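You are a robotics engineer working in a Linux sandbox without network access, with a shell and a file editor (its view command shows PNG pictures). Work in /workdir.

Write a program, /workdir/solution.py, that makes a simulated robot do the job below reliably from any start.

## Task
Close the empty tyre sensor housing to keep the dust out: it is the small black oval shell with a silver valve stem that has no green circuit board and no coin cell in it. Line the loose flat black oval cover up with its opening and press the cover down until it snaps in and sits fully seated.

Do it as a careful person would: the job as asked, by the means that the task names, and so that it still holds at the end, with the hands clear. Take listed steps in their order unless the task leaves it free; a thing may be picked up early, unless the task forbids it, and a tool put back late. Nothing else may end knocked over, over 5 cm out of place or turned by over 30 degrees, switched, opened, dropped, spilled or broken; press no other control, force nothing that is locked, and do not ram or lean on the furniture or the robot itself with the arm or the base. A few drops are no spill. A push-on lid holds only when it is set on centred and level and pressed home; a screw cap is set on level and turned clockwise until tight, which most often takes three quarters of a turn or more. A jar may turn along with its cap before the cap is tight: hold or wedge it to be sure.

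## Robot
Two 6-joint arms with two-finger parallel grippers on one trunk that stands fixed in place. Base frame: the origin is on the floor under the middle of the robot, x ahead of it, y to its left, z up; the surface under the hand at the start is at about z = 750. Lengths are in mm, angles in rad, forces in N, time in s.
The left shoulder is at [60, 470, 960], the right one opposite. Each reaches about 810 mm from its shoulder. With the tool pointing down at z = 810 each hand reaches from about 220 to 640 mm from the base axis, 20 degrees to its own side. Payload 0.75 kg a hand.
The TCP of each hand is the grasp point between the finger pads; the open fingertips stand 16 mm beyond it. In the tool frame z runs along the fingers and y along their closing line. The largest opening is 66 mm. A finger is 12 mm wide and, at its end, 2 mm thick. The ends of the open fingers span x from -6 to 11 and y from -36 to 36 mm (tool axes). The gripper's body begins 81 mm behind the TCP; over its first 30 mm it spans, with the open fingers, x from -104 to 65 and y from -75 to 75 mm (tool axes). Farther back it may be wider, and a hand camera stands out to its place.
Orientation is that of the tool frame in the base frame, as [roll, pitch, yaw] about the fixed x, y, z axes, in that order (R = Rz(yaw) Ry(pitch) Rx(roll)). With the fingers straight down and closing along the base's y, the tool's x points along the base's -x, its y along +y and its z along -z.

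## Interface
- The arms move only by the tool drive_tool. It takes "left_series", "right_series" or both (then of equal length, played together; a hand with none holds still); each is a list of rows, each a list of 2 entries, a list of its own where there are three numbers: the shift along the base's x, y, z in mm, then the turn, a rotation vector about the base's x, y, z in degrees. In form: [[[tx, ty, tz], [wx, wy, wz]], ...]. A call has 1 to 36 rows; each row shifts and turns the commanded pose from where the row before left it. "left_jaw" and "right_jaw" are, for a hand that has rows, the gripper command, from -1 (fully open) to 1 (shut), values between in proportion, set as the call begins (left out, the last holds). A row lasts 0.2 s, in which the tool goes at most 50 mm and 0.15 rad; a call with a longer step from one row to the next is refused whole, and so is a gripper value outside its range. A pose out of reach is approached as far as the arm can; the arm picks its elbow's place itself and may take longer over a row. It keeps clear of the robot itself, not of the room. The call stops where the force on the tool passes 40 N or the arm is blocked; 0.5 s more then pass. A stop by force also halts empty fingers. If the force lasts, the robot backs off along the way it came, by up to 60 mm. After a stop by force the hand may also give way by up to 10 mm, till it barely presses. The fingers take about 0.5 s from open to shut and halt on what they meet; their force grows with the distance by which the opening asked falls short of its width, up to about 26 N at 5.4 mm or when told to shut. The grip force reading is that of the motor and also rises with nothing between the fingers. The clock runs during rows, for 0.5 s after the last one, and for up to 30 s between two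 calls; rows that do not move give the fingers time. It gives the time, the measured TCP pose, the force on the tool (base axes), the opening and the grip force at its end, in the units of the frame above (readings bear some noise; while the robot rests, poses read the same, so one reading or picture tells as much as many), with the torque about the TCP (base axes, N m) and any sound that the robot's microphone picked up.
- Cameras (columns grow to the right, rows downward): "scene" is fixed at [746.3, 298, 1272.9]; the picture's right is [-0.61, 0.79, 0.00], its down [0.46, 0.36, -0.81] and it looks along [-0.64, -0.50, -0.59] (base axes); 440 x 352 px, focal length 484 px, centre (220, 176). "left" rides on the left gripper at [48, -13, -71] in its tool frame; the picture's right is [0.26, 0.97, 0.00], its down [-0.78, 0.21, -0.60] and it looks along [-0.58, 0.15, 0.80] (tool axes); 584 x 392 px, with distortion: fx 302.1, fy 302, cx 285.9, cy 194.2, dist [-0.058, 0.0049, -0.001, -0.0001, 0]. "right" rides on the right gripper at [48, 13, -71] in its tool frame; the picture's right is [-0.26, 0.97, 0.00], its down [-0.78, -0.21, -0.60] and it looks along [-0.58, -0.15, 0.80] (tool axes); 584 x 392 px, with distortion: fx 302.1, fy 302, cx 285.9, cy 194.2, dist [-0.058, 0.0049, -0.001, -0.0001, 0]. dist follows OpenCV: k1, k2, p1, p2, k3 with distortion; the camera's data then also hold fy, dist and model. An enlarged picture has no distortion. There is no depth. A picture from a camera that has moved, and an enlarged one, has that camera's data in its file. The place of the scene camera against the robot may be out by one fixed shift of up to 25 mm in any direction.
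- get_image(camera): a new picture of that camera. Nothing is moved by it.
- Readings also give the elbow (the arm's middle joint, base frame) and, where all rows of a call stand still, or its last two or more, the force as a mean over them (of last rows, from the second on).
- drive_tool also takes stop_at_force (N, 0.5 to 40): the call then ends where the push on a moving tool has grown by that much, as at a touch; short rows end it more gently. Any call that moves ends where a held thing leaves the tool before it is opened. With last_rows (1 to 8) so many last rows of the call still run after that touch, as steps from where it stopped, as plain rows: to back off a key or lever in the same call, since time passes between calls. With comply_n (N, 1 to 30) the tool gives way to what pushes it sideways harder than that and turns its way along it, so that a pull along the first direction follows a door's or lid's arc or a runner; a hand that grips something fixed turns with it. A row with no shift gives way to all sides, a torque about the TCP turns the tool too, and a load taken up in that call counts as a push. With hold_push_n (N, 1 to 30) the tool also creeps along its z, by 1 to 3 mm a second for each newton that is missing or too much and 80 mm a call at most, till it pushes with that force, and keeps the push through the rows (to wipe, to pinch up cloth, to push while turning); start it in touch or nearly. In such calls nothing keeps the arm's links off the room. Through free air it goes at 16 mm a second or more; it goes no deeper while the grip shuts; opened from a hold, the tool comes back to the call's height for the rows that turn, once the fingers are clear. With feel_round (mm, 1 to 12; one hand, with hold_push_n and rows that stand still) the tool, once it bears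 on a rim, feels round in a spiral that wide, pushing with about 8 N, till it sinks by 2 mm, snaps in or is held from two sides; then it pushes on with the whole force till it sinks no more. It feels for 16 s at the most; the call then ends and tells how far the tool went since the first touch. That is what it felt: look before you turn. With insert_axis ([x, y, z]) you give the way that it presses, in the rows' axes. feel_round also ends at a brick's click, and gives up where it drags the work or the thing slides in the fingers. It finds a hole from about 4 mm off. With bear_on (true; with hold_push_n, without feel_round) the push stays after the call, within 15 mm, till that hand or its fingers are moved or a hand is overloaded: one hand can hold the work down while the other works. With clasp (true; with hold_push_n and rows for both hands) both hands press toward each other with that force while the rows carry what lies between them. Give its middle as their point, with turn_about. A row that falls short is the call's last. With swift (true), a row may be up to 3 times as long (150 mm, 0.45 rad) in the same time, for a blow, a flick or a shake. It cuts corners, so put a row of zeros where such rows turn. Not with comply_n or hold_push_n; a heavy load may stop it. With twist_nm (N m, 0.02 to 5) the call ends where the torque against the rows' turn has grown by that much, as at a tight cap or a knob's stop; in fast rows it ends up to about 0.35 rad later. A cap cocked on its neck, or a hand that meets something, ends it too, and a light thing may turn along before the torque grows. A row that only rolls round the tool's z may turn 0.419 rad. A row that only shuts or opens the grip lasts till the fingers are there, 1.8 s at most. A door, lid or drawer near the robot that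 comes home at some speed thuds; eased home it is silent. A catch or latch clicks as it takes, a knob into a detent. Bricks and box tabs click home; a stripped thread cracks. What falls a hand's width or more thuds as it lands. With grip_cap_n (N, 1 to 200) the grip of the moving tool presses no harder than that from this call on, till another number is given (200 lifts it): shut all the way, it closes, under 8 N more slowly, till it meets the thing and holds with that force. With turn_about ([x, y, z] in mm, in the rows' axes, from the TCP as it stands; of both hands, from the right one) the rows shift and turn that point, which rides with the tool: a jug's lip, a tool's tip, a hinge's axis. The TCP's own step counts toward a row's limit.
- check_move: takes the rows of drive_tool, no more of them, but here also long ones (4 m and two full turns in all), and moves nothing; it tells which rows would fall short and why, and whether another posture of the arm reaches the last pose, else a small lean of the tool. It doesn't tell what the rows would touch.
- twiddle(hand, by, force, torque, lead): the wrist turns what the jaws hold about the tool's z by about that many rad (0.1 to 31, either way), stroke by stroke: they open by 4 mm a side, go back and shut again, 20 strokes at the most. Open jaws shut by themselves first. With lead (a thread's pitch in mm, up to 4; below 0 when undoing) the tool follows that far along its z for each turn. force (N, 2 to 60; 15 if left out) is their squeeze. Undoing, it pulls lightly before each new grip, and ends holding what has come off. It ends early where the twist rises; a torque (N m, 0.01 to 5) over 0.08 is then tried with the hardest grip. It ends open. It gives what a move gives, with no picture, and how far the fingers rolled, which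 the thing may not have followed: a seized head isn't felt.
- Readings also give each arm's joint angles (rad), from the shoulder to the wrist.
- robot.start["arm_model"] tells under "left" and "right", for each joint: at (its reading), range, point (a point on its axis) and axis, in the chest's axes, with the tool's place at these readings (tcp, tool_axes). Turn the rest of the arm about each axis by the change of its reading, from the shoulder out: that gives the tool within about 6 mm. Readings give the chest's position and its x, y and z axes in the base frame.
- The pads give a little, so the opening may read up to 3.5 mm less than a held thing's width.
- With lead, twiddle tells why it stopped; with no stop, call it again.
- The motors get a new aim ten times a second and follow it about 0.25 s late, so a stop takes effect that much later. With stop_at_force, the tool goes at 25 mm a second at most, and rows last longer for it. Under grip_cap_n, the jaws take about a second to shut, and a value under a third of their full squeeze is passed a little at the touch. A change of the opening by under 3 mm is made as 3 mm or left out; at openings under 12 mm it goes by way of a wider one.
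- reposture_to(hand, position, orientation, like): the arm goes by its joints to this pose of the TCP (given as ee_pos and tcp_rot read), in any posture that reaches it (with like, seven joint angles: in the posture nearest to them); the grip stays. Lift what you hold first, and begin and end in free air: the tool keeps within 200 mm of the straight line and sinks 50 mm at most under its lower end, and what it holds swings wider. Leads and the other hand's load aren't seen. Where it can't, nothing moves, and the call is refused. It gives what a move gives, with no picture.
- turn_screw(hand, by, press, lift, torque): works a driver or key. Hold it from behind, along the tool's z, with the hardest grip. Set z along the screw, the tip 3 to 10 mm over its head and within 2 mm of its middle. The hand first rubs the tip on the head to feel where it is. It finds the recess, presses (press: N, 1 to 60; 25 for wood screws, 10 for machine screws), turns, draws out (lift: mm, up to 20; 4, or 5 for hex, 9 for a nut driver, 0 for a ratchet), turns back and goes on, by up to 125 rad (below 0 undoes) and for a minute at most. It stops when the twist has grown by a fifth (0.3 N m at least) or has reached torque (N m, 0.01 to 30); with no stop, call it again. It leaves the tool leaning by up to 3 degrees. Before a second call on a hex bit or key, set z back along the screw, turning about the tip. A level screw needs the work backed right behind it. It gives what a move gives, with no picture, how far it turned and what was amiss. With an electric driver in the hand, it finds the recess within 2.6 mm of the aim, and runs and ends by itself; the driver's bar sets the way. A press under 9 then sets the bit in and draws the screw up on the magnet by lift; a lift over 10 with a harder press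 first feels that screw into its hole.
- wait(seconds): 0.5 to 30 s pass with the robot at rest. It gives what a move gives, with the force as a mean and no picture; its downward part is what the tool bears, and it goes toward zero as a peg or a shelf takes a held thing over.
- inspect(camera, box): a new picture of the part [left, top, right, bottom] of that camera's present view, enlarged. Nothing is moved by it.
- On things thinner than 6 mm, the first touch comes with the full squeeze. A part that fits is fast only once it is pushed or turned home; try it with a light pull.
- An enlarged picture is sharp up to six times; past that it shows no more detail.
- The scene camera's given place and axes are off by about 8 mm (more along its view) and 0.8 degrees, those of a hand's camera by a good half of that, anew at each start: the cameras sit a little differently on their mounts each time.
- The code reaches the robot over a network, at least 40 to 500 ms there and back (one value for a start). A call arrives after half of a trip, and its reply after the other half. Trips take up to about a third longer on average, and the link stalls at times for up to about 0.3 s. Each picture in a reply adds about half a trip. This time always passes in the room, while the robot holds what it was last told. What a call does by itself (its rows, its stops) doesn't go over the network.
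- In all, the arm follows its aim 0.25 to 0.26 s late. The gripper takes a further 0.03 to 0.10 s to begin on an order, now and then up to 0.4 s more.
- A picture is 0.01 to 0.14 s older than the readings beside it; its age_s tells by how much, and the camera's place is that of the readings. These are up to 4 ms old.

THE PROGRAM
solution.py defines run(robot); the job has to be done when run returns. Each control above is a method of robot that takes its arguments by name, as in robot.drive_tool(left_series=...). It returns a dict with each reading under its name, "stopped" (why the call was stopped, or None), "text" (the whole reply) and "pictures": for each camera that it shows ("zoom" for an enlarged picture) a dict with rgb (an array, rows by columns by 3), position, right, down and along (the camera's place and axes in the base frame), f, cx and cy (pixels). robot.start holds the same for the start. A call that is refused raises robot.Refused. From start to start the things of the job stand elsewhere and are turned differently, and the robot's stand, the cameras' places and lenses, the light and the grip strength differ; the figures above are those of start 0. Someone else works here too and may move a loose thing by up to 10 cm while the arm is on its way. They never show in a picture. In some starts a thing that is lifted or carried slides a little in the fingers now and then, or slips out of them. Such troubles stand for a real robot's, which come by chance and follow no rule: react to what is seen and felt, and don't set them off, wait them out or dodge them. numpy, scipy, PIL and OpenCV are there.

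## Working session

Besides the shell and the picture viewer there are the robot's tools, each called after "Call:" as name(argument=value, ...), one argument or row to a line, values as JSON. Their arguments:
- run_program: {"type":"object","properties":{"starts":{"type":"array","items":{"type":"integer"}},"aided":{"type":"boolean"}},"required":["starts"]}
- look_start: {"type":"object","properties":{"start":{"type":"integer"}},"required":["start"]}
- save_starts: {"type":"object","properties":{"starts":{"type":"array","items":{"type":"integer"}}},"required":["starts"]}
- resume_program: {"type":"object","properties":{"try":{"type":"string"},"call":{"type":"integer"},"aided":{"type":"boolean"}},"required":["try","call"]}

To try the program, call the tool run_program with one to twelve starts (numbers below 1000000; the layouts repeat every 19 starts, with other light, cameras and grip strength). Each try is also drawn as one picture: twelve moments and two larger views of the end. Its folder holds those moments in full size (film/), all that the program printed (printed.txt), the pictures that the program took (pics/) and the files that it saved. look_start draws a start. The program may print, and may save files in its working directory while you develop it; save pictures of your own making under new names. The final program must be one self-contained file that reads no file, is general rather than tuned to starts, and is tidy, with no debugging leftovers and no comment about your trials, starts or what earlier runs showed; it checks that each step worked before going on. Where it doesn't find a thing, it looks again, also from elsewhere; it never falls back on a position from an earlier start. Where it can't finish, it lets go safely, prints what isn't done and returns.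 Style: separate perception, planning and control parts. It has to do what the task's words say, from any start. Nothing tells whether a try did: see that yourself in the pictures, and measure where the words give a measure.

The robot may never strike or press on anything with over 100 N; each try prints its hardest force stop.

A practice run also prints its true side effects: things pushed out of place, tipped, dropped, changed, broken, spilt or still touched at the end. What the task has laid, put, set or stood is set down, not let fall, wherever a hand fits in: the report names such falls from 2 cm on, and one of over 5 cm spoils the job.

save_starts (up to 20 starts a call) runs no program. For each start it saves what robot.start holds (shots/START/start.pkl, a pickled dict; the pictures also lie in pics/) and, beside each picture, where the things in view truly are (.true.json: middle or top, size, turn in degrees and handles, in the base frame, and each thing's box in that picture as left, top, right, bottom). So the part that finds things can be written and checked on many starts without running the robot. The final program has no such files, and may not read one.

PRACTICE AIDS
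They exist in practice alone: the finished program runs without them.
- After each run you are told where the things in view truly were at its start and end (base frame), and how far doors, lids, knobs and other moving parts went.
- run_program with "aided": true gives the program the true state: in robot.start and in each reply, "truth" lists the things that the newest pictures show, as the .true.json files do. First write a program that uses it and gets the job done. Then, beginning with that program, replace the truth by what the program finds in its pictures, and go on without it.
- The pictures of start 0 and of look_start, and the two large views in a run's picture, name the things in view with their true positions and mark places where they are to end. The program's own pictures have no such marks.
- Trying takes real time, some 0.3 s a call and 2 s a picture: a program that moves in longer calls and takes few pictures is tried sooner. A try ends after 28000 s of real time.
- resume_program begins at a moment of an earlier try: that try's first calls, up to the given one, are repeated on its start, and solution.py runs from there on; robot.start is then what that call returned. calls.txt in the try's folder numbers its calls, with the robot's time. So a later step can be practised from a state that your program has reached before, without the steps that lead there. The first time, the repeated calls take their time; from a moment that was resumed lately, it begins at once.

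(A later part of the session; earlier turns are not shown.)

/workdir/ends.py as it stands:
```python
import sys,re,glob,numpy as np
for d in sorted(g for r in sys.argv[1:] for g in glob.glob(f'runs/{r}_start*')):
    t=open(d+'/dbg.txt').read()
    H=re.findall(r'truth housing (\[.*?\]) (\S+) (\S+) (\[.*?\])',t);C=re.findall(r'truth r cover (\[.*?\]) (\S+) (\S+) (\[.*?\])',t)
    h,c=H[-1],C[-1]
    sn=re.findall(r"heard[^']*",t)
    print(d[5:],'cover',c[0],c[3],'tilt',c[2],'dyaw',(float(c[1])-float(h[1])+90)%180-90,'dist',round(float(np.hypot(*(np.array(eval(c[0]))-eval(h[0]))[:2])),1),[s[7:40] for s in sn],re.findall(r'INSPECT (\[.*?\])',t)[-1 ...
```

```bash
cd /workdir && python3 ends.py 04* 05[0-8] 2>&1 | head -5; for r in 040 041 042 043 044 045 046 047 048 049 050 051 052 054 056 057 058; do python3 ends.py $r 2>/dev/null; done | cut -c1-200
```

```text
040_start11 cover [494.0, -131.0, 761.0] [759.0, 762.0] tilt 0 dyaw 0.0 dist 19.3 ['snap'] ['[ 3.68  1.79  1.5   0.39 -0.02  2.85]']
040_start12 cover [434.0, -41.0, 761.0] [759.0, 762.0] tilt 0 dyaw 1.0 dist 19.3 ['snap'] ['[-1.15 -0.85  1.35  0.06 -0.53  0.6 ]']
040_start13 cover [439.0, 55.0, 761.0] [759.0, 762.0] tilt 0 dyaw -1.0 dist 19.1 ['snap'] ['[-0.04 -1.51  1.6   0.27  0.14 -0.01]']
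040_start15 cover [508.0, -110.0, 761.0] [759.0, 762.0] tilt 0 dyaw 0.0 dist 18.7 ['snap'] ['[-0.94 -0.76  1.48 -0.2  -0.06  0.41]']
040_start2 cover [399.0, -17.0, 761.0] [759.0, 762.0] tilt 0 dyaw 0.0 dist 19.0 ['snap'] ['[-0.29 -0.29  1.6  -0.26  0.07 -1.31]']
040_start11 cover [494.0, -131.0, 761.0] [759.0, 762.0] tilt 0 dyaw 0.0 dist 19.3 ['snap'] ['[ 3.68  1.79  1.5   0.39 -0.02  2.85]']
040_start12 cover [434.0, -41.0, 761.0] [759.0, 762.0] tilt 0 dyaw 1.0 dist 19.3 ['snap'] ['[-1.15 -0.85  1.35  0.06 -0.53  0.6 ]']
040_start13 cover [439.0, 55.0, 761.0] [759.0, 762.0] tilt 0 dyaw -1.0 dist 19.1 ['snap'] ['[-0.04 -1.51  1.6   0.27  0.14 -0.01]']
040_start15 cover [508.0, -110.0, 761.0] [759.0, 762.0] tilt 0 dyaw 0.0 dist 18.7 ['snap'] ['[-0.94 -0.76  1.48 -0.2  -0.06  0.41]']
040_start2 cover [399.0, -17.0, 761.0] [759.0, 762.0] tilt 0 dyaw 0.0 dist 19.0 ['snap'] ['[-0.29 -0.29  1.6  -0.26  0.07 -1.31]']
040_start7 cover [459.0, -47.0, 761.0] [759.0, 763.0] tilt 0 dyaw 1.0 dist 18.9 ['snap'] ['[-0.12 -2.28  1.43  0.32 -0.06  2.35]']
041_start11 cover [501.0, -121.0, 762.0] [761.0, 764.0] tilt 0 dyaw 0.0 dist 36.2 ['snap'] ['[-0.92 -0.14  2.44  0.16 -1.11 -0.32]']
041_start13 cover [469.0, 87.0, 762.0] [761.0, 764.0] tilt 0 dyaw -1.0 dist 15.8 ['snap'] ['[ 0.03  0.01  2.66 -0.05  0.51 -0.48]']
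043_start13 cover [483.0, 73.0, 762.0] [761.0, 764.0] tilt 0 dyaw -1.0 dist 13.6 ['snap'] ['[ 1.11 -0.11  2.81  0.3   2.19 -0.77]']
044_start0 cover [406.0, -142.0, 762.0] [761.0, 764.0] tilt 0 dyaw 0.0 dist 18.8 ['snap'] ['[-0.8   0.19  2.5   0.15 -0.31 -0.69]']
044_start1 cover [320.0, -82.0, 761.0] [749.0, 773.0] tilt 19 dyaw 2.0 dist 40.3 [] []
044_start10 cover [315.0, 33.0, 762.0] [761.0, 764.0] tilt 0 dyaw 0.0 dist 19.4 ['snap'] ['[-0.6  -0.16  2.53  0.17 -0.46  0.24]']
044_start14 cover [419.0, -103.0, 762.0] [761.0, 764.0] tilt 0 dyaw 0.0 dist 18.7 ['snap'] ['[-0.4  -0.23  2.35  0.19 -1.08 -0.52]']
044_start16 cover [380.0, -145.0, 766.0] [747.0, 786.0] tilt 43 dyaw -90.0 dist 15.8 [] []
044_start18 cover [411.0, -128.0, 781.0] [779.0, 784.0] tilt 2 dyaw 0.0 dist 33.6 ['thud'] []
044_start3 cover [393.0, -105.0, 761.0] [750.0, 772.0] tilt 20 dyaw 8.0 dist 23.6 [] []
044_start4 cover [351.0, -55.0, 760.0] [748.0, 771.0] tilt 17 dyaw 29.0 dist 50.0 [] []
044_start5 cover [378.0, 21.0, 759.0] [750.0, 767.0] tilt 13 dyaw 0.0 dist 52.0 [] []
044_start6 cover [397.0, -39.0, 763.0] [755.0, 770.0] tilt 10 dyaw 58.0 dist 32.8 [] []
044_start8 cover [384.0, -183.0, 751.0] [750.0, 753.0] tilt 0 dyaw -3.0 dist 49.2 [] []
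044_start9 cover [332.0, 1.0, 791.0] [789.0, 792.0] tilt 0 dyaw 80.0 dist 129.7 [] []
045_start0 cover [355.0, -44.0, 751.0] [750.0, 753.0] tilt 0 dyaw 9.0 dist 101.1 [] []
045_start1 cover [298.0, -110.0, 762.0] [761.0, 764.0] tilt 0 dyaw 0.0 dist 19.2 ['snap'] ['[-0.21  0.01  2.6   0.05  0.12  0.32]']
045_start10 cover [316.0, 33.0, 762.0] [761.0, 764.0] tilt 0 dyaw 0.0 dist 18.4 ['snap'] ['[-0.8  -0.4   2.62  0.17  0.48 -0.18]']
045_start14 cover [403.0, -66.0, 751.0] [750.0, 753.0] tilt 0 dyaw 1.0 dist 59.5 [] []
045_start16 cover [386.0, -171.0, 762.0] [761.0, 764.0] tilt 0 dyaw 1.0 dist 19.2 ['snap'] ['[-0.11 -0.49  2.43  0.53 -0.7   0.63]']
045_start18 cover [385.0, -144.0, 762.0] [761.0, 764.0] tilt 0 dyaw 0.0 dist 19.2 ['snap'] ['[-0.53 -0.31  2.51  0.43 -0.38  0.14]']
045_start3 cover [398.0, -218.0, 751.0] [750.0, 753.0] tilt 0 dyaw -61.0 dist 103.9 [] ['[-1.14  1.34  2.54  0.46 -0.04 -0.41]']
045_start4 cover [363.0, -91.0, 762.0] [761.0, 764.0] tilt 0 dyaw 0.0 dist 19.4 ['snap'] ['[ 1.03 -0.15  2.78 -0.29  0.91 -0.92]']
045_start5 cover [333.0, 2.0, 762.0] [761.0, 764.0] tilt 0 dyaw 0.0 dist 19.0 ['snap'] ['[-0.88  0.54  2.54  0.04 -0.3   0.23]']
045_start6 cover [383.0, -32.0, 762.0] [761.0, 764.0] tilt 0 dyaw 0.0 dist 18.0 ['snap'] ['[ 0.95 -0.05  2.82 -0.05  1.97  0.11]']
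045_start8 cover [391.0, -150.0, 759.0] [749.0, 769.0] tilt 38 dyaw -1.0 dist 50.8 [] []
045_start9 cover [373.0, -102.0, 762.0] [761.0, 764.0] tilt 0 dyaw 1.0 dist 18.4 ['snap'] ['[-0.35 -0.14  2.45  0.11 -0.39  0.73]']
046_start100 cover [333.0, 3.0, 762.0] [761.0, 764.0] tilt 0 dyaw 0.0 dist 19.3 ['snap'] ['[-1.03  0.63  2.53 -0.15 -0.39  0.29]']
046_start101 cover [391.0, -92.0, 760.0] [748.0, 772.0] tilt 18 dyaw 24.0 dist 47.5 [] []
046_start102 cover [459.0, -48.0, 764.0] [759.0, 770.0] tilt 7 dyaw 0.0 dist 63.1 ['snap'] ['[-0.86 -0.22  2.52 -0.08  0.12 -0.05]']
046_start103 cover [358.0, -169.0, 762.0] [761.0, 764.0] tilt 0 dyaw 0.0 dist 18.0 ['snap'] ['[-0.68  0.07  2.51  0.01  0.2   0.22]']
046_start104 cover [373.0, -102.0, 762.0] [761.0, 764.0] tilt 0 dyaw 0.0 dist 19.2 ['snap'] ['[-0.28 -0.09  2.54  0.36 -0.33 -0.53]']
046_start105 cover [315.0, 34.0, 762.0] [761.0, 764.0] tilt 0 dyaw 0.0 dist 19.9 ['snap'] ['[-0.66 -0.41  2.55  0.44 -0.12 -0.15]']
046_start106 cover [503.0, -121.0, 762.0] [761.0, 764.0] tilt 0 dyaw 0.0 dist 36.1 ['snap'] ['[-0.62  0.12  2.44  0.21 -0.08  0.1 ]']
046_start107 cover [433.0, -42.0, 762.0] [761.0, 764.0] tilt 0 dyaw -1.0 dist 59.1 ['snap'] ['[-0.95 -0.25  2.48 -0.18 -0.74 -0.98]']
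046_start108 cover [432.0, -25.0, 762.0] [761.0, 764.0] tilt 0 dyaw 0.0 dist 77.8 ['snap'] ['[-0.06 -0.16  2.37 -0.1  -1.31 -0.29]']
046_start109 cover [419.0, -103.0, 762.0] [761.0, 764.0] tilt 0 dyaw 0.0 dist 18.7 ['snap'] ['[ 0.03 -0.54  2.44  0.22 -0.21 -0.09]']
046_start110 cover [507.0, -111.0, 762.0] [761.0, 764.0] tilt 0 dyaw 0.0 dist 20.2 ['snap'] ['[-1.01  0.18  2.55 -0.    0.37  0.46]']
046_start111 cover [354.0, -142.0, 762.0] [761.0, 764.0] tilt 0 dyaw 2.0 dist 18.4 ['snap', 'pop', 'snap'] ['[ 0.11 -0.21  2.51  0.31 -0.5   1.69]']
047_start101 cover [383.0, -32.0, 762.0] [761.0, 764.0] tilt 0 dyaw 0.0 dist 20.1 ['snap'] ['[-0.69 -0.01  2.56 -0.16 -0.47 -0.48]']
047_start22 cover [385.0, -99.0, 762.0] [761.0, 764.0] tilt 0 dyaw 0.0 dist 17.9 ['snap'] ['[-0.51 -0.09  2.45  0.08 -0.24  0.2 ]']
047_start5 cover [333.0, 3.0, 762.0] [761.0, 764.0] tilt 0 dyaw 0.0 dist 17.1 ['snap'] ['[-0.9   0.36  2.54 -0.11 -0.48  0.25]']
048_start112 cover [462.0, -88.0, 762.0] [761.0, 764.0] tilt 0 dyaw 0.0 dist 17.5 ['snap'] ['[-0.52  0.35  2.45  0.31 -0.22  0.16]']
048_start113 cover [385.0, -145.0, 762.0] [761.0, 764.0] tilt 0 dyaw 0.0 dist 19.1 ['snap'] ['[-0.47 -0.12  2.41  0.43 -0.71 -0.09]']
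048_start114 cover [408.0, -142.0, 762.0] [761.0, 764.0] tilt 0 dyaw 1.0 dist 18.4 ['snap'] ['[-1.07 -0.03  2.54  0.06  0.04  0.02]']
048_start115 cover [298.0, -110.0, 762.0] [761.0, 764.0] tilt 0 dyaw 0.0 dist 19.1 ['snap'] ['[ 1.03 -0.22  2.69 -0.26  1.3  -0.64]']
048_start116 cover [422.0, 34.0, 762.0] [761.0, 764.0] tilt 0 dyaw 0.0 dist 20.2 ['snap'] ['[-0.64  0.22  2.55 -0.45 -0.25 -0.17]']
048_start117 cover [385.0, -99.0, 762.0] [761.0, 764.0] tilt 0 dyaw 1.0 dist 17.0 ['snap'] ['[-0.2  -0.13  2.42 -0.36 -0.33 -0.79]']
048_start118 cover [362.0, -91.0, 762.0] [761.0, 764.0] tilt 0 dyaw 1.0 dist 19.2 ['snap'] ['[-0.54 -0.1   2.52  0.1  -0.94 -0.7 ]']
048_start119 cover [333.0, 4.0, 762.0] [761.0, 764.0] tilt 0 dyaw 0.0 dist 18.4 ['snap'] ['[-0.61  0.67  2.45 -0.29 -0.77 -0.13]']
048_start120 cover [337.0, -75.0, 762.0] [761.0, 764.0] tilt 0 dyaw 0.0 dist 19.4 ['snap'] ['[ 1.61 -0.31  2.73 -0.12  1.84  0.46]']
048_start121 cover [459.0, -48.0, 762.0] [761.0, 764.0] tilt 0 dyaw 0.0 dist 62.6 ['snap'] ['[-0.44 -0.12  2.46  0.31 -0.67 -0.3 ]']
048_start122 cover [358.0, -169.0, 762.0] [761.0, 764.0] tilt 0 dyaw 0.0 dist 18.9 ['snap'] ['[-0.75  0.14  2.5  -0.1  -0.2   0.36]']
048_start123 cover [373.0, -102.0, 762.0] [761.0, 764.0] tilt 0 dyaw 0.0 dist 19.2 ['snap'] ['[-0.64 -0.36  2.47  0.08 -0.73 -0.26]']
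049_start140 cover [491.0, -6.0, 761.0] [759.0, 762.0] tilt 0 dyaw -1.0 dist 19.4 ['snap'] ['[-1.36 -0.3   2.65  0.16  0.53 -0.3 ]']
049_start144 cover [545.0, -81.0, 761.0] [759.0, 762.0] tilt 0 dyaw 0.0 dist 18.9 ['snap'] ['[-0.63  0.56  2.56  0.15  0.21  0.21]']
049_start145 cover [467.0, -19.0, 761.0] [759.0, 763.0] tilt 0 dyaw -1.0 dist 19.0 ['snap'] ['[-0.3   0.39  2.46  0.28 -0.36 -0.35]']
049_start146 cover [470.0, 18.0, 761.0] [759.0, 762.0] tilt 0 dyaw 0.0 dist 19.1 ['snap'] ['[-1.   -0.04  2.43  0.02 -1.22 -0.47]']
049_start159 cover [496.0, -12.0, 761.0] [759.0, 762.0] tilt 0 dyaw 0.0 dist 18.9 ['snap'] ['[ 0.52 -0.15  2.33  0.26 -2.11 -0.75]']
049_start163 cover [547.0, -78.0, 761.0] [759.0, 762.0] tilt 0 dyaw 0.0 dist 19.4 ['snap'] ['[-0.05 -0.04  2.46 -0.1   0.28 -2.45]']
049_start164 cover [460.0, -19.0, 761.0] [759.0, 762.0] tilt 0 dyaw 1.0 dist 19.3 ['snap'] ['[-0.72  0.23  2.41  0.11 -0.63  0.03]']
049_start165 cover [468.0, 23.0, 761.0] [759.0, 762.0] tilt 0 dyaw 0.0 dist 19.2 ['snap'] ['[-0.83 -0.15  2.46  0.36 -0.68 -0.54]']
050_start0 cover [402.0, -132.0, 762.0] [761.0, 764.0] tilt 0 dyaw -1.0 dist 19.3 ['snap'] []
050_start1 cover [298.0, -110.0, 762.0] [761.0, 764.0] tilt 0 dyaw -1.0 dist 19.2 ['snap'] []
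050_start10 cover [316.0, 33.0, 762.0] [761.0, 764.0] tilt 0 dyaw 0.0 dist 19.6 ['snap'] []
050_start14 cover [419.0, -103.0, 762.0] [761.0, 764.0] tilt 0 dyaw 1.0 dist 18.7 ['snap'] []
050_start16 cover [562.0, -314.0, 767.0] [753.0, 782.0] tilt 23 dyaw 71.0 dist 4.5 [] []
050_start18 cover [385.0, -145.0, 762.0] [761.0, 764.0] tilt 0 dyaw 0.0 dist 18.4 ['snap'] []
050_start3 cover [384.0, -97.0, 762.0] [761.0, 764.0] tilt 0 dyaw 0.0 dist 19.3 ['snap'] []
050_start4 cover [362.0, -91.0, 762.0] [761.0, 764.0] tilt 0 dyaw 0.0 dist 19.2 ['snap'] []
050_start5 cover [333.0, 3.0, 762.0] [761.0, 764.0] tilt 0 dyaw -1.0 dist 18.4 ['snap'] []
050_start6 cover [383.0, -32.0, 762.0] [761.0, 764.0] tilt 0 dyaw 0.0 dist 19.0 ['snap'] []
050_start8 cover [359.0, -165.0, 762.0] [761.0, 764.0] tilt 0 dyaw 0.0 dist 19.2 ['thud', 'snap'] []
050_start9 cover [373.0, -99.0, 762.0] [761.0, 764.0] tilt 0 dyaw 0.0 dist 19.0 ['snap'] []
051_start0 cover [407.0, -141.0, 762.0] [761.0, 764.0] tilt 0 dyaw 0.0 dist 18.8 ['snap'] []
051_start1 cover [298.0, -110.0, 762.0] [761.0, 764.0] tilt 0 dyaw 0.0 dist 19.2 ['snap'] []
051_start10 cover [322.0, 34.0, 763.0] [750.0, 776.0] tilt 31 dyaw 27.0 dist 254.3 ['thud, thud'] []
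051_start14 cover [419.0, -103.0, 762.0] [761.0, 764.0] tilt 0 dyaw 1.0 dist 18.7 ['snap'] []
051_start16 cover [354.0, -141.0, 762.0] [761.0, 764.0] tilt 0 dyaw 0.0 dist 19.7 ['snap'] []
051_start18 cover [386.0, -146.0, 762.0] [761.0, 764.0] tilt 0 dyaw 0.0 dist 19.2 ['snap'] []
051_start3 cover [385.0, -99.0, 762.0] [761.0, 764.0] tilt 0 dyaw 0.0 dist 17.9 ['snap'] []
051_start4 cover [362.0, -91.0, 762.0] [761.0, 764.0] tilt 0 dyaw 0.0 dist 18.4 ['snap'] []
051_start5 cover [369.0, 13.0, 793.0] [792.0, 795.0] tilt 0 dyaw -1.0 dist 43.6 ['thud'] []
051_start6 cover [348.0, -10.0, 766.0] [748.0, 783.0] tilt 28 dyaw -11.0 dist 28.0 [] []
051_start8 cover [356.0, -166.0, 762.0] [761.0, 764.0] tilt 0 dyaw 0.0 dist 18.4 ['snap'] []
051_start9 cover [371.0, -114.0, 762.0] [761.0, 764.0] tilt 0 dyaw -1.0 dist 18.0 ['snap'] []
052_start0 cover [406.0, -141.0, 762.0] [761.0, 764.0] tilt 0 dyaw 0.0 dist 19.7 ['snap'] []
052_start1 cover [298.0, -110.0, 762.0] [761.0, 764.0] tilt 0 dyaw 0.0 dist 19.2 ['snap'] []
052_start10 cover [326.0, 45.0, 770.0] [750.0, 790.0] tilt 88 dyaw 21.0 dist 20.0 [] []
052_start14 cover [419.0, -110.0, 762.0] [761.0, 764.0] tilt 0 dyaw 0.0 dist 18.2 ['snap'] []
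052_start16 cover [354.0, -142.0, 762.0] [761.0, 764.0] tilt 0 dyaw 0.0 dist 19.2 ['snap'] []
052_start18 cover [385.0, -145.0, 762.0] [761.0, 764.0] tilt 0 dyaw 1.0 dist 18.4 ['snap'] []
052_start3 cover [503.0, 21.0, 751.0] [750.0, 753.0] tilt 0 dyaw 67.0 dist 186.8 [] []
052_start4 cover [407.0, -51.0, 762.0] [761.0, 764.0] tilt 0 dyaw 1.0 dist 20.2 ['snap'] []
052_start5 cover [333.0, 4.0, 764.0] [759.0, 770.0] tilt 7 dyaw 0.0 dist 19.3 ['snap'] []
052_start6 cover [383.0, -32.0, 762.0] [761.0, 764.0] tilt 0 dyaw 0.0 dist 18.0 ['snap'] []
052_start8 cover [358.0, -169.0, 762.0] [761.0, 764.0] tilt 0 dyaw 0.0 dist 18.0 ['snap'] []
052_start9 cover [373.0, -102.0, 762.0] [761.0, 764.0] tilt 0 dyaw -1.0 dist 19.2 ['snap'] []
054_start201 cover [550.0, -81.0, 761.0] [759.0, 762.0] tilt 0 dyaw 1.0 dist 19.4 ['snap'] ['[-0.43 -0.12  2.42  0.3  -0.32  0.07]']
054_start202 cover [437.0, -45.0, 761.0] [759.0, 763.0] tilt 0 dyaw -1.0 dist 19.1 ['snap'] ['[-0.4  -0.12  2.52 -0.19  0.47  0.07]']
054_start212 cover [385.0, -91.0, 761.0] [759.0, 762.0] tilt 0 dyaw 1.0 dist 20.0 ['snap'] ['[-0.42 -0.08  2.42 -0.09 -0.49 -0.81]']
054_start213 cover [352.0, -86.0, 761.0] [759.0, 762.0] tilt 0 dyaw 0.0 dist 18.7 ['snap'] ['[ 0.39 -0.28  2.6   0.12  0.67 -0.06]']
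054_start214 cover [332.0, 12.0, 761.0] [759.0, 762.0] tilt 0 dyaw 0.0 dist 19.8 ['snap'] ['[-0.72  0.43  2.49 -0.1  -0.76  0.38]']
054_start215 cover [374.0, -26.0, 761.0] [759.0, 762.0] tilt 0 dyaw 0.0 dist 19.2 ['snap'] ['[ 0.84 -0.33  2.81  0.01  1.15 -0.23]']
054_start216 cover [504.0, -24.0, 761.0] [759.0, 762.0] tilt 0 dyaw 1.0 dist 18.4 ['snap'] ['[-0.17  0.34  2.4   0.3  -0.57 -0.66]']
054_start217 cover [364.0, -178.0, 761.0] [759.0, 762.0] tilt 0 dyaw -1.0 dist 18.6 ['snap'] ['[-0.85  0.21  2.46  0.15 -0.15  0.12]']
057_start235 cover [508.0, -23.0, 761.0] [759.0, 762.0] tilt 0 dyaw 0.0 dist 18.4 ['snap'] []
058_start11 cover [545.0, -75.0, 761.0] [759.0, 762.0] tilt 0 dyaw 0.0 dist 19.4 ['snap'] ['[-0.39  0.33  2.46 -0.03 -0.06  0.01]']
058_start12 cover [466.0, -31.0, 761.0] [759.0, 762.0] tilt 0 dyaw 0.0 dist 19.0 ['snap'] ['[-0.88 -0.06  2.45  0.1  -0.02  0.19]']
058_start13 cover [400.0, 150.0, 751.0] [750.0, 753.0] tilt 0 dyaw 48.0 dist 186.1 [] []
058_start17 cover [469.0, -76.0, 761.0] [759.0, 762.0] tilt 0 dyaw 0.0 dist 19.4 ['snap'] ['[-1.23 -0.23  2.45  0.2  -0.19  0.13]']
058_start2 cover [408.0, -19.0, 761.0] [759.0, 762.0] tilt 0 dyaw 0.0 dist 19.0 ['snap'] ['[-0.22  0.18  2.54  0.03  0.33 -0.06]']
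058_start7 cover [380.0, -87.0, 762.0] [760.0, 763.0] tilt 0 dyaw -7.0 dist 21.6 [] ['[-0.43  0.71  2.51  0.11 -0.22 -1.9 ]']
```

```bash
cd /workdir && grep -n -B12 -A25 "heard: snap" runs/059_start29/dbg.txt | cut -c1-200; cat runs/059_start29/printed.txt | tail -20
```

```text
52-    travel l [318.  51. 783.] 79 err [ 0.6 -0.7  1.  -0.1  0.  -0.1]
53-    travel l [314.  30. 784.] 84 err [ 0.3 -1.   3.8 -0.3 -0.3  0.3]
54-    travel l [314.  30. 779.] 84 err [ 0.1 -0.5  1.9 -0.4  0.1 -0.3]
55-    settle 64 [-0.7  -0.08 -0.67  0.61  0.55  0.04]
56-    travel l [315.  30. 775.] 84 err [-0.8  1.2 -3.8  0.3  0.2  0. ]
57-    touch moved [ 0.3 -0.3 -5.1  0.   0.   0. ] z 766.1 [-3.54, 5.87, 7.61]
58-      truth housing [334.0, 28.0, 763.0] -104.0 0 [750.0, 776.0]
59-    press_harder 3 moved [ 0.23 -0.34 -0.11 -0.12 -0.1  -0.06] z 765.99 [-0.2, 2.1, 11.1]
60-    press_harder 3 moved [ 0.   0.1 -0.1  0.   0.   0. ] z 765.89 [-8.5, 14.3, 12.2]
61-    press_harder 3 moved [ 0.04 -0.07 -0.19  0.1  -0.12 -0.05] z 765.7 [-5.4, 9.4, 16.0]
62-    press_harder 3 moved [ 0.   0.  -0.1  0.   0.   0. ] z 765.6 [-1.8, 4.0, 19.6]
63-    press_harder 3 moved [ 0.2  0.  -0.1  0.   0.   0. ] z 765.5 [-2.8, 5.9, 22.8]
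64:   call 72 drive_tool ['heard: snap'] None
65-    press_harder 3 moved [-0.39  0.1  -0.7  -0.01 -0.06  0.06] z 764.8 [-4.1, 5.9, 24.6]
66-    press_harder 3 moved [-0.1  0.1 -0.1  0.   0.   0. ] z 764.7 [-3.4, 4.5, 28.5]
67-      truth housing [335.0, 26.0, 763.0] -104.0 0 [750.0, 776.0]
68-    press_harder -21 moved [ 0.88 -1.83  0.89 -0.11  0.07 -0.  ] z 765.59 [-11.3, 17.9, 10.2]
69-   call 75 drive_tool ['heard: pop'] None
70-    travel l [315.  29. 792.] 84 err [ 0.6  0.5 -1.9  0.4  0.2  0.4]
71-    withdraw 790 [ 0.84  0.38 24.52  0.27 -0.01  0.64]
72-    travel l [316.  30. 860.] 85 err [-0.7  1.1 -0.9  0.1  0.1 -0.1]
73-    travel l [250. 380. 950.] 180 err [-0.  -2.8  5.1 -0.7 -1.6  0. ]
```

```bash
cd /workdir && cat x1.py; for d in runs/059_* runs/054_* runs/049_*; do echo "== $d"; grep -hE "touch moved|press_harder|heard|INSPECT|truth r cover" $d/dbg.txt | tail -16 | awk '/INSPECT/{print substr($0,1,60)} /touch moved/{printf "touch z %s | ", $(NF-3)} /press_harder/{for(i=1;i<=NF;i++) if($i=="z") printf "%s ", $(i+1)} /heard/{printf "<%s> ", $5} END{print ""}'; tail -4 $d/dbg.txt | cut -c1-150; done
```

```text
_run=run
def run(robot):
  robot=Proxy(robot)
  try: _run(robot)
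  except Exception as e: print(traceback.format_exc())
  finally: dump()
_mis=misalignment
def misalignment(c,h):
  r=_mis(c,h)
  if _i.stack(0)[1].function=='set_on': note('   INSPECT',to_vector(inverse(h)@c),r)
  return r
== runs/059_start10
   INSPECT [-0.22 -0.44  2.56  0.42  0.81 -2.01] (np.float64
touch z 765.96 | 765.86 765.76 765.46 765.45 765.35 <snap']> 764.66 764.26 764.87 
    travel l [310.  32. 792.] 75 err [ 0.4 -0.3 -1.2  0.2 -0.  -0.1]
    withdraw 791 [-0.03 -1.24 25.91  0.22  0.13 -0.06]
    travel l [311.  32. 860.] 75 err [-0.3  0.  -4.3  0.1  0.3 -0. ]
    travel l [250. 380. 950.] 180 err [-0.1  0.2  4.  -0.6 -1.3 -0.3]
== runs/059_start24
   INSPECT [-0.77  0.19  2.43  0.02 -0.56 -3.96] (np.float64
touch z 763.04 | 762.94 762.94 762.84 762.64 762.64 <snap']> 762.64 762.53 762.83 
    travel l [333.  -1. 792.] -160 err [ 0.1 -0.2 -1.3 -0.1 -0.  -0. ]
    withdraw 791 [ 0.1   0.29 27.91  0.72  0.38  0.12]
    travel l [333.  -1. 860.] -160 err [ 0.2  0.1 -1.2  0.   0.   0.1]
    travel l [250. 380. 950.] 180 err [-0.1 -2.3  4.7 -0.7 -1.8  0.2]
== runs/059_start29
   INSPECT [-0.56 -0.45  2.57  0.33 -0.09 -2.6 ] (np.float64
touch z 766.1 | 765.99 765.89 765.7 765.6 765.5 <snap']> 764.8 764.7 765.59 <pop']> 
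    travel l [315.  29. 792.] 84 err [ 0.6  0.5 -1.9  0.4  0.2  0.4]
    withdraw 790 [ 0.84  0.38 24.52  0.27 -0.01  0.64]
    travel l [316.  30. 860.] 85 err [-0.7  1.1 -0.9  0.1  0.1 -0.1]
    travel l [250. 380. 950.] 180 err [-0.  -2.8  5.1 -0.7 -1.6  0. ]
== runs/059_start43
   INSPECT [-0.6   0.75  2.46 -0.36 -0.22  2.63] (np.float64
touch z 763.33 | 763.34 763.14 763.14 <snap']> 762.54 762.44 762.54 <pop']> 
    travel l [332.   5. 792.] -160 err [-0.3 -0.2 -1.9 -0.2  0.  -0. ]
    withdraw 790 [-1.51  1.97 27.53  0.28  0.41  0.11]
    travel l [332.   5. 860.] -160 err [-1.   1.8 -3.5  0.6  0.3  0.1]
    travel l [250. 380. 950.] 180 err [ 0.7 -2.2  5.9 -0.5 -1.7 -0.1]
== runs/059_start48
   INSPECT [ 0.39  1.51  2.67  0.19  0.32 -0.47] (np.float64
touch z 765.99 | 764.88 764.88 764.79 <snap']> 764.39 764.3 764.8 
    travel l [314.  31. 792.] 83 err [-0.   0.5 -1.7  0.   0.1 -0. ]
    withdraw 790 [-0.96  2.58 25.55  0.64  0.55  0.13]
    travel l [314.  32. 860.] 83 err [-1.1  1.4 -0.9  0.   0.1 -0.1]
    travel l [250. 380. 950.] 180 err [ 0.2 -0.1  8.1 -0.5 -1.5  0.1]
== runs/059_start5
   INSPECT [-1.32  0.22  2.51  0.15 -0.18 -3.41] (np.float64
touch z 763.49 | 763.39 763.29 763.08 763.08 762.98 <snap']> 762.58 762.68 762.78 
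    travel l [332.   3. 792.] -157 err [ 0.8 -0.8 -0.5 -0.3 -0.1  0.1]
    withdraw 791 [-1.51  2.68 28.71  0.65  0.4  -0.  ]
    travel l [333.   3. 860.] -157 err [-0.9  1.2 -0.   0.1  0.   0.1]
    travel l [250. 380. 950.] 180 err [ 0.3 -0.7  6.1 -0.7 -1.7  0. ]
== runs/059_start62
   INSPECT [-0.89  0.05  2.49 -0.09  0.03  5.18] (np.float64
touch z 763.36 | 763.26 763.25 763.25 763.25 763.05 <snap']> 762.65 762.65 762.85 
    press_harder -21 moved [-0.1  0.1  0.2  0.   0.   0. ] z 762.85 [-5.5, 8.6, 7.1]
    withdraw 790 [-0.32  1.06 27.2   0.23  0.08  0.  ]
    travel l [332.   6. 860.] -160 err [-0.1  1.5 -5.9  0.5  0.1 -0.3]
    travel l [250. 380. 950.] 180 err [ 3.3 -1.9  6.3 -0.6 -1.6  0. ]
== runs/059_start67
   INSPECT [ 0.1  -0.08  2.71  0.18  1.31 -3.09] (np.float64
touch z 765.85 | 765.75 765.66 765.46 765.56 <snap']> 765.16 765.06 765.55 
    travel l [314.  31. 792.] 83 err [-0.4  0.1 -3.   0.4  0.2  0.1]
    withdraw 789 [-0.37  2.12 23.46  0.77  0.19  0.19]
    travel l [314.  31. 860.] 83 err [ 0.7 -0.7 -3.   0.   0.   0. ]
    travel l [250. 380. 950.] 180 err [ 1.7  0.6  5.4 -0.6 -1.2  0. ]
== runs/054_start201
   INSPECT [-0.43 -0.12  2.42  0.3  -0.32  0.07] (np.float64
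touch z 764.65 | 764.55 764.47 <snap']> 763.06 763.07 763.36 touch z 751.66 | touch z 751.66 | touch z 751.94 | touch z 762.7 | touch z 762.93 | 
    travel r [ 556. -131.  868.] -75 err [-0.3 -1.7 -2.6 -0.  -0.1 -0.4]
      truth r cover [550.0, -81.0, 761.0] -79.0 0 [759.0, 762.0]
[37] c173 r overlook<slide_bac cove mark rel [ -43.29  -16.66 -106.69    5.81  -17.17 -178.73] abs [546.8 -82.7 760.2] 105.0 [0. 0.]
    travel r [ 250. -380.  950.] 180 err [ 0.2  1.   5.8  0.7 -1.6 -0. ]
== runs/054_start202
   INSPECT [-0.4  -0.12  2.52 -0.19  0.47  0.07] (np.float64
touch z 764.39 | 764.19 763.79 <snap']> 762.69 762.59 763.11 touch z 751.7 | touch z 751.7 | touch z 751.53 | 
    travel r [464. -66. 868.] -47 err [-0.7 -1.   3.3  0.2 -0.  -0. ]
      truth r cover [437.0, -45.0, 761.0] 133.0 0 [759.0, 763.0]
[36] c165 r overlook<turn_back cove mark rel [ -39.23   -5.09 -104.84   -3.3    -0.26   -1.07] abs [437.2 -37.4 766.2] -48.0 [0. 0.]
    travel r [ 250. -380.  950.] 180 err [ 1.6 -0.4  5.6  0.3 -2.   0.4]
== runs/054_start212
   INSPECT [-0.42 -0.08  2.42 -0.09 -0.49 -0.81] (np.float64
touch z 765.14 | 764.94 764.92 764.62 <snap']> 763.92 763.82 764.22 touch z 752.21 | touch z 752.21 | touch z 751.82 | 
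    travel r [338. -96. 868.] 167 err [ 0.1 -0.7 -0.5 -0.1  0.2  0.1]
      truth r cover [385.0, -91.0, 761.0] 180.0 0 [759.0, 762.0]
[26] c127 r overlook<turn_back cove mark rel [ -34.17  -11.16 -100.9    -0.27   -0.13 -176.42] abs [374.  -93.2 766.2] -9.0 [0. 0.]
    travel r [ 250. -380.  950.] 180 err [ 2.1 -0.   3.6  0.5 -1.4 -0.2]
== runs/054_start213
   INSPECT [ 0.39 -0.28  2.6   0.12  0.67 -0.06] (np.float64
touch z 765.15 | 765.16 765.16 765.06 <snap']> 763.96 763.86 764.07 touch z 752.06 | touch z 751.96 | touch z 752.12 | 
    travel r [ 371. -138.  868.] -81 err [-2.1  2.6  0.2 -0.3  0.2 -0.1]
      truth r cover [352.0, -86.0, 761.0] -75.0 0 [759.0, 762.0]
[27] c129 r overlook<turn_back cove mark rel [ -50.14   -7.27 -107.55   -0.36    0.32 -179.87] abs [354.1 -87.6 760.2] 99.0 [0. 0.]
    travel r [ 250. -380.  950.] 180 err [-1.1  1.6  4.1  0.6 -1.2  0.3]
== runs/054_start214
   INSPECT [-0.72  0.43  2.49 -0.1  -0.76  0.38] (np.float64
touch z 763.43 | 763.33 763.24 763.14 <snap']> 761.94 761.94 762.04 touch z 750.05 | touch z 750.05 | touch z 750.39 | 
    travel l [366.  35. 868.] 46 err [ 0.5  3.7 -3.   0.2  0.3 -0. ]
      truth r cover [332.0, 12.0, 761.0] 42.0 0 [759.0, 762.0]
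[19] c98 l overlook<turn_back cove mark rel [ -40.6     8.25 -104.63   -0.21    0.56  173.51] abs [331.3  15.5 760.2] -141.0 [0. 0.]
    travel l [250. 380. 950.] 180 err [ 1.6  0.8  7.2 -0.4 -1.8 -0.2]
== runs/054_start215
   INSPECT [ 0.84 -0.33  2.81  0.01  1.15 -0.23] (np.float64
touch z 762.97 | 763.04 763.04 762.62 <snap']> 761.92 761.94 761.72 touch z 749.92 | touch z 749.93 | touch z 749.57 | 
    travel r [413. -74. 868.] -57 err [-0.1 -1.  -2.1 -0.5  0.2 -0.1]
      truth r cover [374.0, -26.0, 761.0] -63.0 0 [759.0, 762.0]
[38] c173 r overlook<turn_back cove mark rel [-48.66 -13.52 -99.29   0.46  -0.66 177.3 ] abs [375.4 -41.8 766.2] 120.0 [0. 0.]
    travel r [ 250. -380.  950.] 180 err [ 1.4  1.5  5.3  1.  -1.7  0.1]
== runs/054_start216
   INSPECT [-0.17  0.34  2.4   0.3  -0.57 -0.66] (np.float64
touch z 766.3 | 766.11 <snap']> 765.09 764.99 765.3 touch z 752.74 | touch z 752.74 | touch z 752.56 | touch z 764.17 | touch z 763.49 | 
    travel r [475. -24. 875.] 161 err [ 0.8  1.5 -0.8 -0.2 -0.1  0.2]
      truth r cover [504.0, -24.0, 761.0] 161.0 0 [759.0, 762.0]
[43] c174 r overlook<slide_bac cove mark rel [ -27.31   22.84 -109.85  -11.54  -26.4   177.48] abs [499.8 -20.  761.1] -18.0 [-0. 10.]
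    travel r [ 250. -380.  950.] 180 err [ 2.8  1.4  4.2  1.2 -1.8  0.2]
== runs/054_start217
   INSPECT [-0.85  0.21  2.46  0.15 -0.15  0.12] (np.float64
touch z 763.94 | 763.84 763.74 763.24 <snap']> 762.65 762.65 762.85 touch z 756.18 | touch z 750.58 | touch z 750.72 | 
    travel r [ 322. -189.  868.] -143 err [ 1.2  0.6  0.3 -0.1 -0.3  0.2]
      truth r cover [364.0, -178.0, 761.0] -146.0 0 [759.0, 762.0]
[47] c196 r overlook<turn_back cove mark rel [ -44.84   19.02 -101.97   -0.18    0.41  178.78] abs [ 370.8 -176.6  766.2] 36.0 [0. 0.]
    travel r [ 250. -380.  950.] 180 err [-0.6  1.   3.8  0.5 -0.9 -0. ]
== runs/049_start140
   INSPECT [-1.36 -0.3   2.65  0.16  0.53 -0.3 ] (np.float64
touch z 766.65 | 766.41 765.9 765.9 <snap']> 764.8 764.79 765.33 touch z 766.07 | touch z 767.01 | 
    travel r [447. -30. 874.] -171 err [-1.9 -0.8 -5.2 -0.4  0.7 -0.1]
      truth r cover [491.0, -6.0, 761.0] -171.0 0 [759.0, 762.0]
[57] c196 r overlook<put_back< cove mark rel [ -28.86  -12.19 -112.07  -24.24   -7.55  177.92] abs [480.6  -3.4 761.1] 9.0 [ 0. 10.]
    travel r [ 250. -380.  950.] 180 err [ 1.6  1.3  7.8  1.1 -2.7 -0.1]
== runs/049_start144
   INSPECT [-0.63  0.56  2.56  0.15  0.21  0.21] (np.float64
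touch z 764.32 | 764.23 <snap']> 763.14 763.14 763.14 touch z 762.7 | touch z 762.74 | 
    travel r [ 568. -122.  868.] -54 err [-1.3 -0.4 -0.2 -0.3  0.2 -0.2]
      truth r cover [545.0, -81.0, 761.0] -57.0 0 [759.0, 762.0]
[35] c159 r overlook<put_back< cove mark rel [ -48.21  -24.82 -108.79   -0.84  -22.83 -178.41] abs [541.6 -82.1 755.5] 126.0 [0. 0.]
    travel r [ 250. -380.  950.] 180 err [ 1.9  1.1  8.5  0.5 -1.7  0.2]
== runs/049_start145
   INSPECT [-0.3   0.39  2.46  0.28 -0.36 -0.35] (np.float64
touch z 764.55 | 764.45 764.05 763.45 <snap']> 763.15 763.04 763.65 touch z 764.92 | touch z 764.71 | 
    travel r [416. -10. 868.] 174 err [-0.9  0.7 -0.6 -0.1 -0.1 -0.1]
      truth r cover [467.0, -19.0, 761.0] 177.0 0 [759.0, 763.0]
[54] c198 r overlook<put_back< cove mark rel [ -43.55    7.42 -109.52    5.63    8.3  -176.67] abs [464.9 -11.6 760.2] -3.0 [0. 0.]
    travel r [ 250. -380.  950.] 180 err [-0.7  1.4  6.1  1.1 -1.9 -0.1]
== runs/049_start146
   INSPECT [-1.   -0.04  2.43  0.02 -1.22 -0.47] (np.float64
touch z 765.71 | 765.51 765.21 764.62 <snap']> 764.02 763.92 764.52 touch z 767.6 | touch z 767.62 | 
    travel r [437. -14. 868.] -135 err [ 1.5 -0.3  6.2  0.3 -0.4 -0. ]
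      truth r cover [470.0, 18.0, 761.0] -138.0 0 [759.0, 762.0]
[29] c144 r overlook<put_back< cove mark rel [ -27.58   -8.23 -114.74   16.45    1.38 -179.22] abs [465.9  27.1 766.2] 45.0 [0. 0.]
    travel r [ 250. -380.  950.] 180 err [ 5.1  1.6  3.8  0.5 -1.5 -0.1]
== runs/049_start159
   INSPECT [ 0.52 -0.15  2.33  0.26 -2.11 -0.75] (np.float64
touch z 765.28 | 765.17 764.98 <snap']> 764.78 764.78 765.48 touch z 766.4 | touch z 766.5 | 
    travel r [460. -47. 868.] -150 err [ 1.2  0.6  2.3  0.2 -0.6 -0.3]
      truth r cover [496.0, -12.0, 761.0] -148.0 0 [759.0, 762.0]
[52] c175 r overlook<put_back< cove mark rel [ -25.5   -16.34 -114.85   11.83    2.7  -176.32] abs [486.4  -8.7 760.2] 33.0 [0. 0.]
    travel r [ 250. -380.  950.] 180 err [ 3.3  3.2  7.7  0.9 -1.5 -0.2]
== runs/049_start163
   INSPECT [-0.05 -0.04  2.46 -0.1   0.28 -2.45] (np.float64
touch z 764.47 | 764.37 764.07 764.08 764.07 <snap']> 763.38 763.08 763.58 touch z 762.31 | touch z 762.45 | 
    travel r [ 568. -120.  868.] -54 err [-1.8 -0.3 -2.7 -0.2  0.3  0.1]
      truth r cover [547.0, -78.0, 761.0] -57.0 0 [759.0, 762.0]
[47] c191 r overlook<put_back< cove mark rel [ -45.81  -22.7  -106.93    0.61   23.46  178.33] abs [544.1 -80.2 755.5] 126.0 [0. 0.]
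    travel r [ 250. -380.  950.] 180 err [ 1.4 -0.1  7.9  0.7 -1.8  0. ]
== runs/049_start164
   INSPECT [-0.72  0.23  2.41  0.11 -0.63  0.03] (np.float64
touch z 764.3 | 764.1 763.9 <snap']> 762.8 762.78 763.29 touch z 764.53 | touch z 764.34 | 
    travel r [415.  -3. 868.] 159 err [ 2.9 -0.8  4.2  0.4 -0.3 -0.3]
      truth r cover [460.0, -19.0, 761.0] 161.0 0 [759.0, 762.0]
[49] c198 r overlook<put_back< cove mark rel [ -34.65    7.38 -113.26    3.63   12.16 -179.3 ] abs [457.1 -10.3 760.2] -21.0 [0. 0.]
    travel r [ 250. -380.  950.] 180 err [ 2.2  2.6  5.3  0.8 -1.7 -0.1]
== runs/049_start165
   INSPECT [-0.83 -0.15  2.46  0.36 -0.68 -0.54] (np.float64
touch z 764.76 | 764.66 764.36 763.86 <snap']> 763.07 762.87 763.36 touch z 767.38 | touch z 767.3 | 
    travel r [425.  -5. 874.] -150 err [ 0.6 -0.4  1.1  0.1 -0.3  0.2]
      truth r cover [468.0, 23.0, 761.0] -152.0 0 [759.0, 762.0]
[43] c160 r overlook<put_back< cove mark rel [ -34.95   -8.45 -116.51  -14.64   -5.59  179.14] abs [464.3  35.  766.2] 30.0 [0. 0.]
    travel r [ 250. -380.  950.] 180 err [ 3.5  0.7  4.8  0.8 -1.7 -0.3]
```

```bash
cd /workdir && grep -n -B10 -A22 "heard: snap" runs/046_start111/dbg.txt | cut -c1-170 | head -60; grep -l "pop" runs/*/dbg.txt runs/*/calls.txt 2>/dev/null; cat runs/046_start111/printed.txt | tail
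```

```text
126-[40] c142 r set_on<persist cove 0.53 rel [-15.5   -0.05  -7.71   0.77  -7.62   1.2 ] abs [ 355.  -146.6  761.4] -121.2 [ 0.3 -0.5]
127-   INSPECT [ 0.11 -0.21  2.51  0.31 -0.5   1.69] (np.float64(0.10746797346921255), np.float64(1.089206566927174))
128-    travel r [ 346. -160.  781.] -122 err [-0.   0.3 -1.  -0.1  0.1  0.1]
129-    travel r [ 355. -147.  781.] -123 err [ 1.3  0.1 -0.6  0.   0.  -0.1]
130-    travel r [ 355. -147.  776.] -123 err [ 0.3 -0.2  0.6  0.3 -0.3 -0.1]
131-    settle 146 [-0.41  0.57 -2.28 -0.12  0.3   0.12]
132-    travel r [ 356. -147.  774.] -123 err [-0.7 -1.1  1.   0.1 -0.1  0. ]
133-    touch moved [  0.64   0.47 -10.73   0.24  -0.16  -0.04] z 763.9 [1.45, 1.15, 7.43]
134-    press_harder 3 moved [0. 0. 0. 0. 0. 0.] z 763.9 [-4.7, -5.5, 11.9]
135-    press_harder 3 moved [ 0.03 -0.06 -0.09 -0.19 -0.08  0.05] z 763.81 [-4.7, -6.4, 14.6]
136:   call 151 drive_tool ['heard: snap'] None
137-    press_harder 3 moved [-0.24 -0.41 -1.29 -0.03  0.16 -0.  ] z 762.52 [-7.3, -8.3, 17.0]
138-    press_harder 3 moved [ 0.   0.  -0.1  0.   0.   0. ] z 762.42 [3.4, 3.8, 23.3]
139-      truth housing [370.0, -151.0, 763.0] -121.0 0 [750.0, 776.0]
140-    press_harder -12 moved [0.  0.2 0.1 0.  0.  0. ] z 762.52 [-3.8, -6.8, 9.6]
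141-   call 154 drive_tool ['heard: pop'] None
142:   call 155 reposture_to ['heard: snap'] None
143-    withdraw 790 [-1.03 -0.63 27.12 -0.14  0.09 -0.12]
144-    travel r [ 354. -149.  860.] -123 err [ 0.4  0.8 -1.5 -0.2  0.2  0.1]
145-    travel r [ 250. -380.  950.] 180 err [-1.   1.3  4.8  0.5 -1.1  0. ]
runs/046_start111/dbg.txt
runs/059_start29/dbg.txt
runs/059_start43/dbg.txt
Setback: the cover sits badly in the fingers.
```

```bash
cd /workdir && grep -h INSPECT runs/04[4-9]*/dbg.txt runs/05[0-8]*/dbg.txt | python3 -c "
import sys,re,numpy as np
R=[]
for l in sys.stdin:
    v=np.array(re.search(r'\[(.*?)\]',l).group(1).split(),float)
    R.append((abs(v[0]),abs(v[1])+30*abs(np.radians(v[5])),v[1],v[5]))
R=np.array(R);print(len(R));print(np.sort(R[:,0]).round(2)[-15:]);print(np.sort(R[:,1]).round(2)[-20:])
"; cat xlib.py | head -80
```

```text
59
[0.88 0.88 0.9  0.95 0.95 1.   1.01 1.03 1.03 1.03 1.07 1.14 1.23 1.36
 1.61]
[0.54 0.54 0.55 0.55 0.56 0.57 0.59 0.63 0.63 0.66 0.67 0.69 0.74 0.76
 0.78 0.82 1.09 1.32 1.55 1.7 ]

import pickle,time,inspect as _i,traceback
np.set_printoptions(precision=2,suppress=True,linewidth=190)
LOG=[]
DBG=open('dbg.txt','w')
def note(*a): print(*a,file=DBG,flush=True)
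def where(): return '<'.join(f.function for f in _i.stack(0)[2:9] if f.function not in('close_up','run','w','sight','f','<module>','_run_code','_run_module_code','_run_module_as_main','run_path','close_housing','main'))[:40]
_view=Hand.view
def _logged_view(self,picture):
    v=_view(self,picture)
    ok,jpg=cv2.imencode('.png',picture['rgb'])
    LOG.append(dict(tag=where(),pic=dict(picture,rgb=jpg),tips=self.tips,tool=self.tool,cam=self.mount,opening=self.opening,side=self.side,held=self.held,truth=getattr(self.robot,'truth',None),fits=[],call=getattr(self.robot,'calls',0),skew=self.skew,poses={p.name:q for p,q in JOB[0].poses.items()} if JOB else {}))
    v.entry=LOG[-1];v.index=len(LOG)-1
    return v
Hand.view=_logged_view
JOB=[]
_init=Job.__init__
def init(self,robot): _init(self,robot);JOB.append(self)
Job.__init__=init
def said(view,name,pose,q):
    if hasattr(view,'entry'):
        e=view.entry;e['fits'].append((name,pose))
        note(f"[{view.index}] c{e['call']} {e['side'][0]} {e['tag'][:18]} {name[:4]} {q} rel",to_vector(inverse(e['tips'])@pose),'abs',pose[:3,3].round(1),round(heading(pose),1),to_vector(inverse(level(pose))@pose)[3:5].round(1))
_fit=fit_cover
def fit_cover(view,*a,**k):
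    pose,share=_fit(view,*a,**k)
    if _i.stack(0)[1].function not in('locate_cover','locate_held_cover','best_resting_fit','has_slid','<listcomp>'): said(view,'cover',pose,f'{share:.2f}')
    view.shares=getattr(view,'shares',[])+[round(float(share),2)]
    return pose,share
_lc=locate_cover
def locate_cover(view,*a,**k):
    pose=_lc(view,*a,**k)
    if pose is None: note(f'[{view.index}] no cover',view.shares)
    else: said(view,'cover',pose,max(view.shares))
    return pose
LOCATE[COVER]=locate_cover
_br=locate_resting_cover
def locate_resting_cover(view,*a,**k):
    pose=_br(view,*a,**k)
    if pose is None: note(f'[{view.index}] no resting cover')
    else: said(view,'cover',pose,'mark')
    return pose
LOCATE[RESTING_COVER]=locate_resting_cover
_bs=locate_seated_cover
def locate_seated_cover(view,*a,**k):
    pose=_bs(view,*a,**k)
    if pose is None: note(f'[{view.index}] no seated cover')
    else: said(view,'cover',pose,'seat')
    return pose
LOCATE[SEATED_COVER]=locate_seated_cover
_gp=grip_place
def grip_place(h,c):
    p=_gp(h,c);note('    grip_place',p,to_vector(inverse(h)@c),p is not None and finger_room(h,c@shift(p)));return p
_hs=has_slid
def has_slid(view,pose):
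    r=_hs(view,pose)
    if r or view.shares[-2]<.85: note(f'[{view.index}] slid',r,view.shares)
    return r
_match=match_housing
def match_housing(view,*a,**k):
    pose,m,v=_match(view,*a,**k);said(view,'housing',pose,f'{m.sum()}/{v.sum()}');return pose,m,v
def spy(cls,name,after):
    f=getattr(cls,name)
    def w(self,*a,**k):
        t0=self.tips if hasattr(self,'tips') else None
        r=f(self,*a,**k);note('   ',name,*after(self,t0,r,a,k));return r
    setattr(cls,name,w)
_fr=follow_rim
def follow_rim(view,rim,guess,reach):
    p=_fr(view,rim,guess,reach)
    if p is not None: said(view,'housing',p,f'rim d {to_vector(inverse(guess)@p)[:2]}')
    else: note(f'[{view.index}] rim lost')
    return p
spy(Arm,'press_harder',lambda s,t,r,a,k:(a[0],'moved',difference(s.tips,t),'z',round(s.tips[2,3],2),s.reply.get(s.side+'_wrist_force')))
spy(Arm,'touch',lambda s,t,r,a,k:('moved',difference(s.tips,t),'z',round(s.tips[2,3],2),s.reply.get(s.side+'_mean force')))
spy(Arm,'grip',lambda s,t,r,a,k:(a[0],'->',s.opening,difference(s.tips,t)[:3]))
spy(Arm,'withdraw',lambda s,t,r,a,k:(round(s.tips[2,3]),difference(s.tips,t)))
spy(Arm,'travel',lambda s,t,r,a,k:(s.side[0],a[0][:3,3].round(),round(heading(a[0])),'err',difference(s.tips,a[0]).round(1)))
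spy(Arm,'settle',lambda s,t,r,a,k:(s.robot.calls,difference(a[0],s.tips)))
_sinit=Setback.__init__
```

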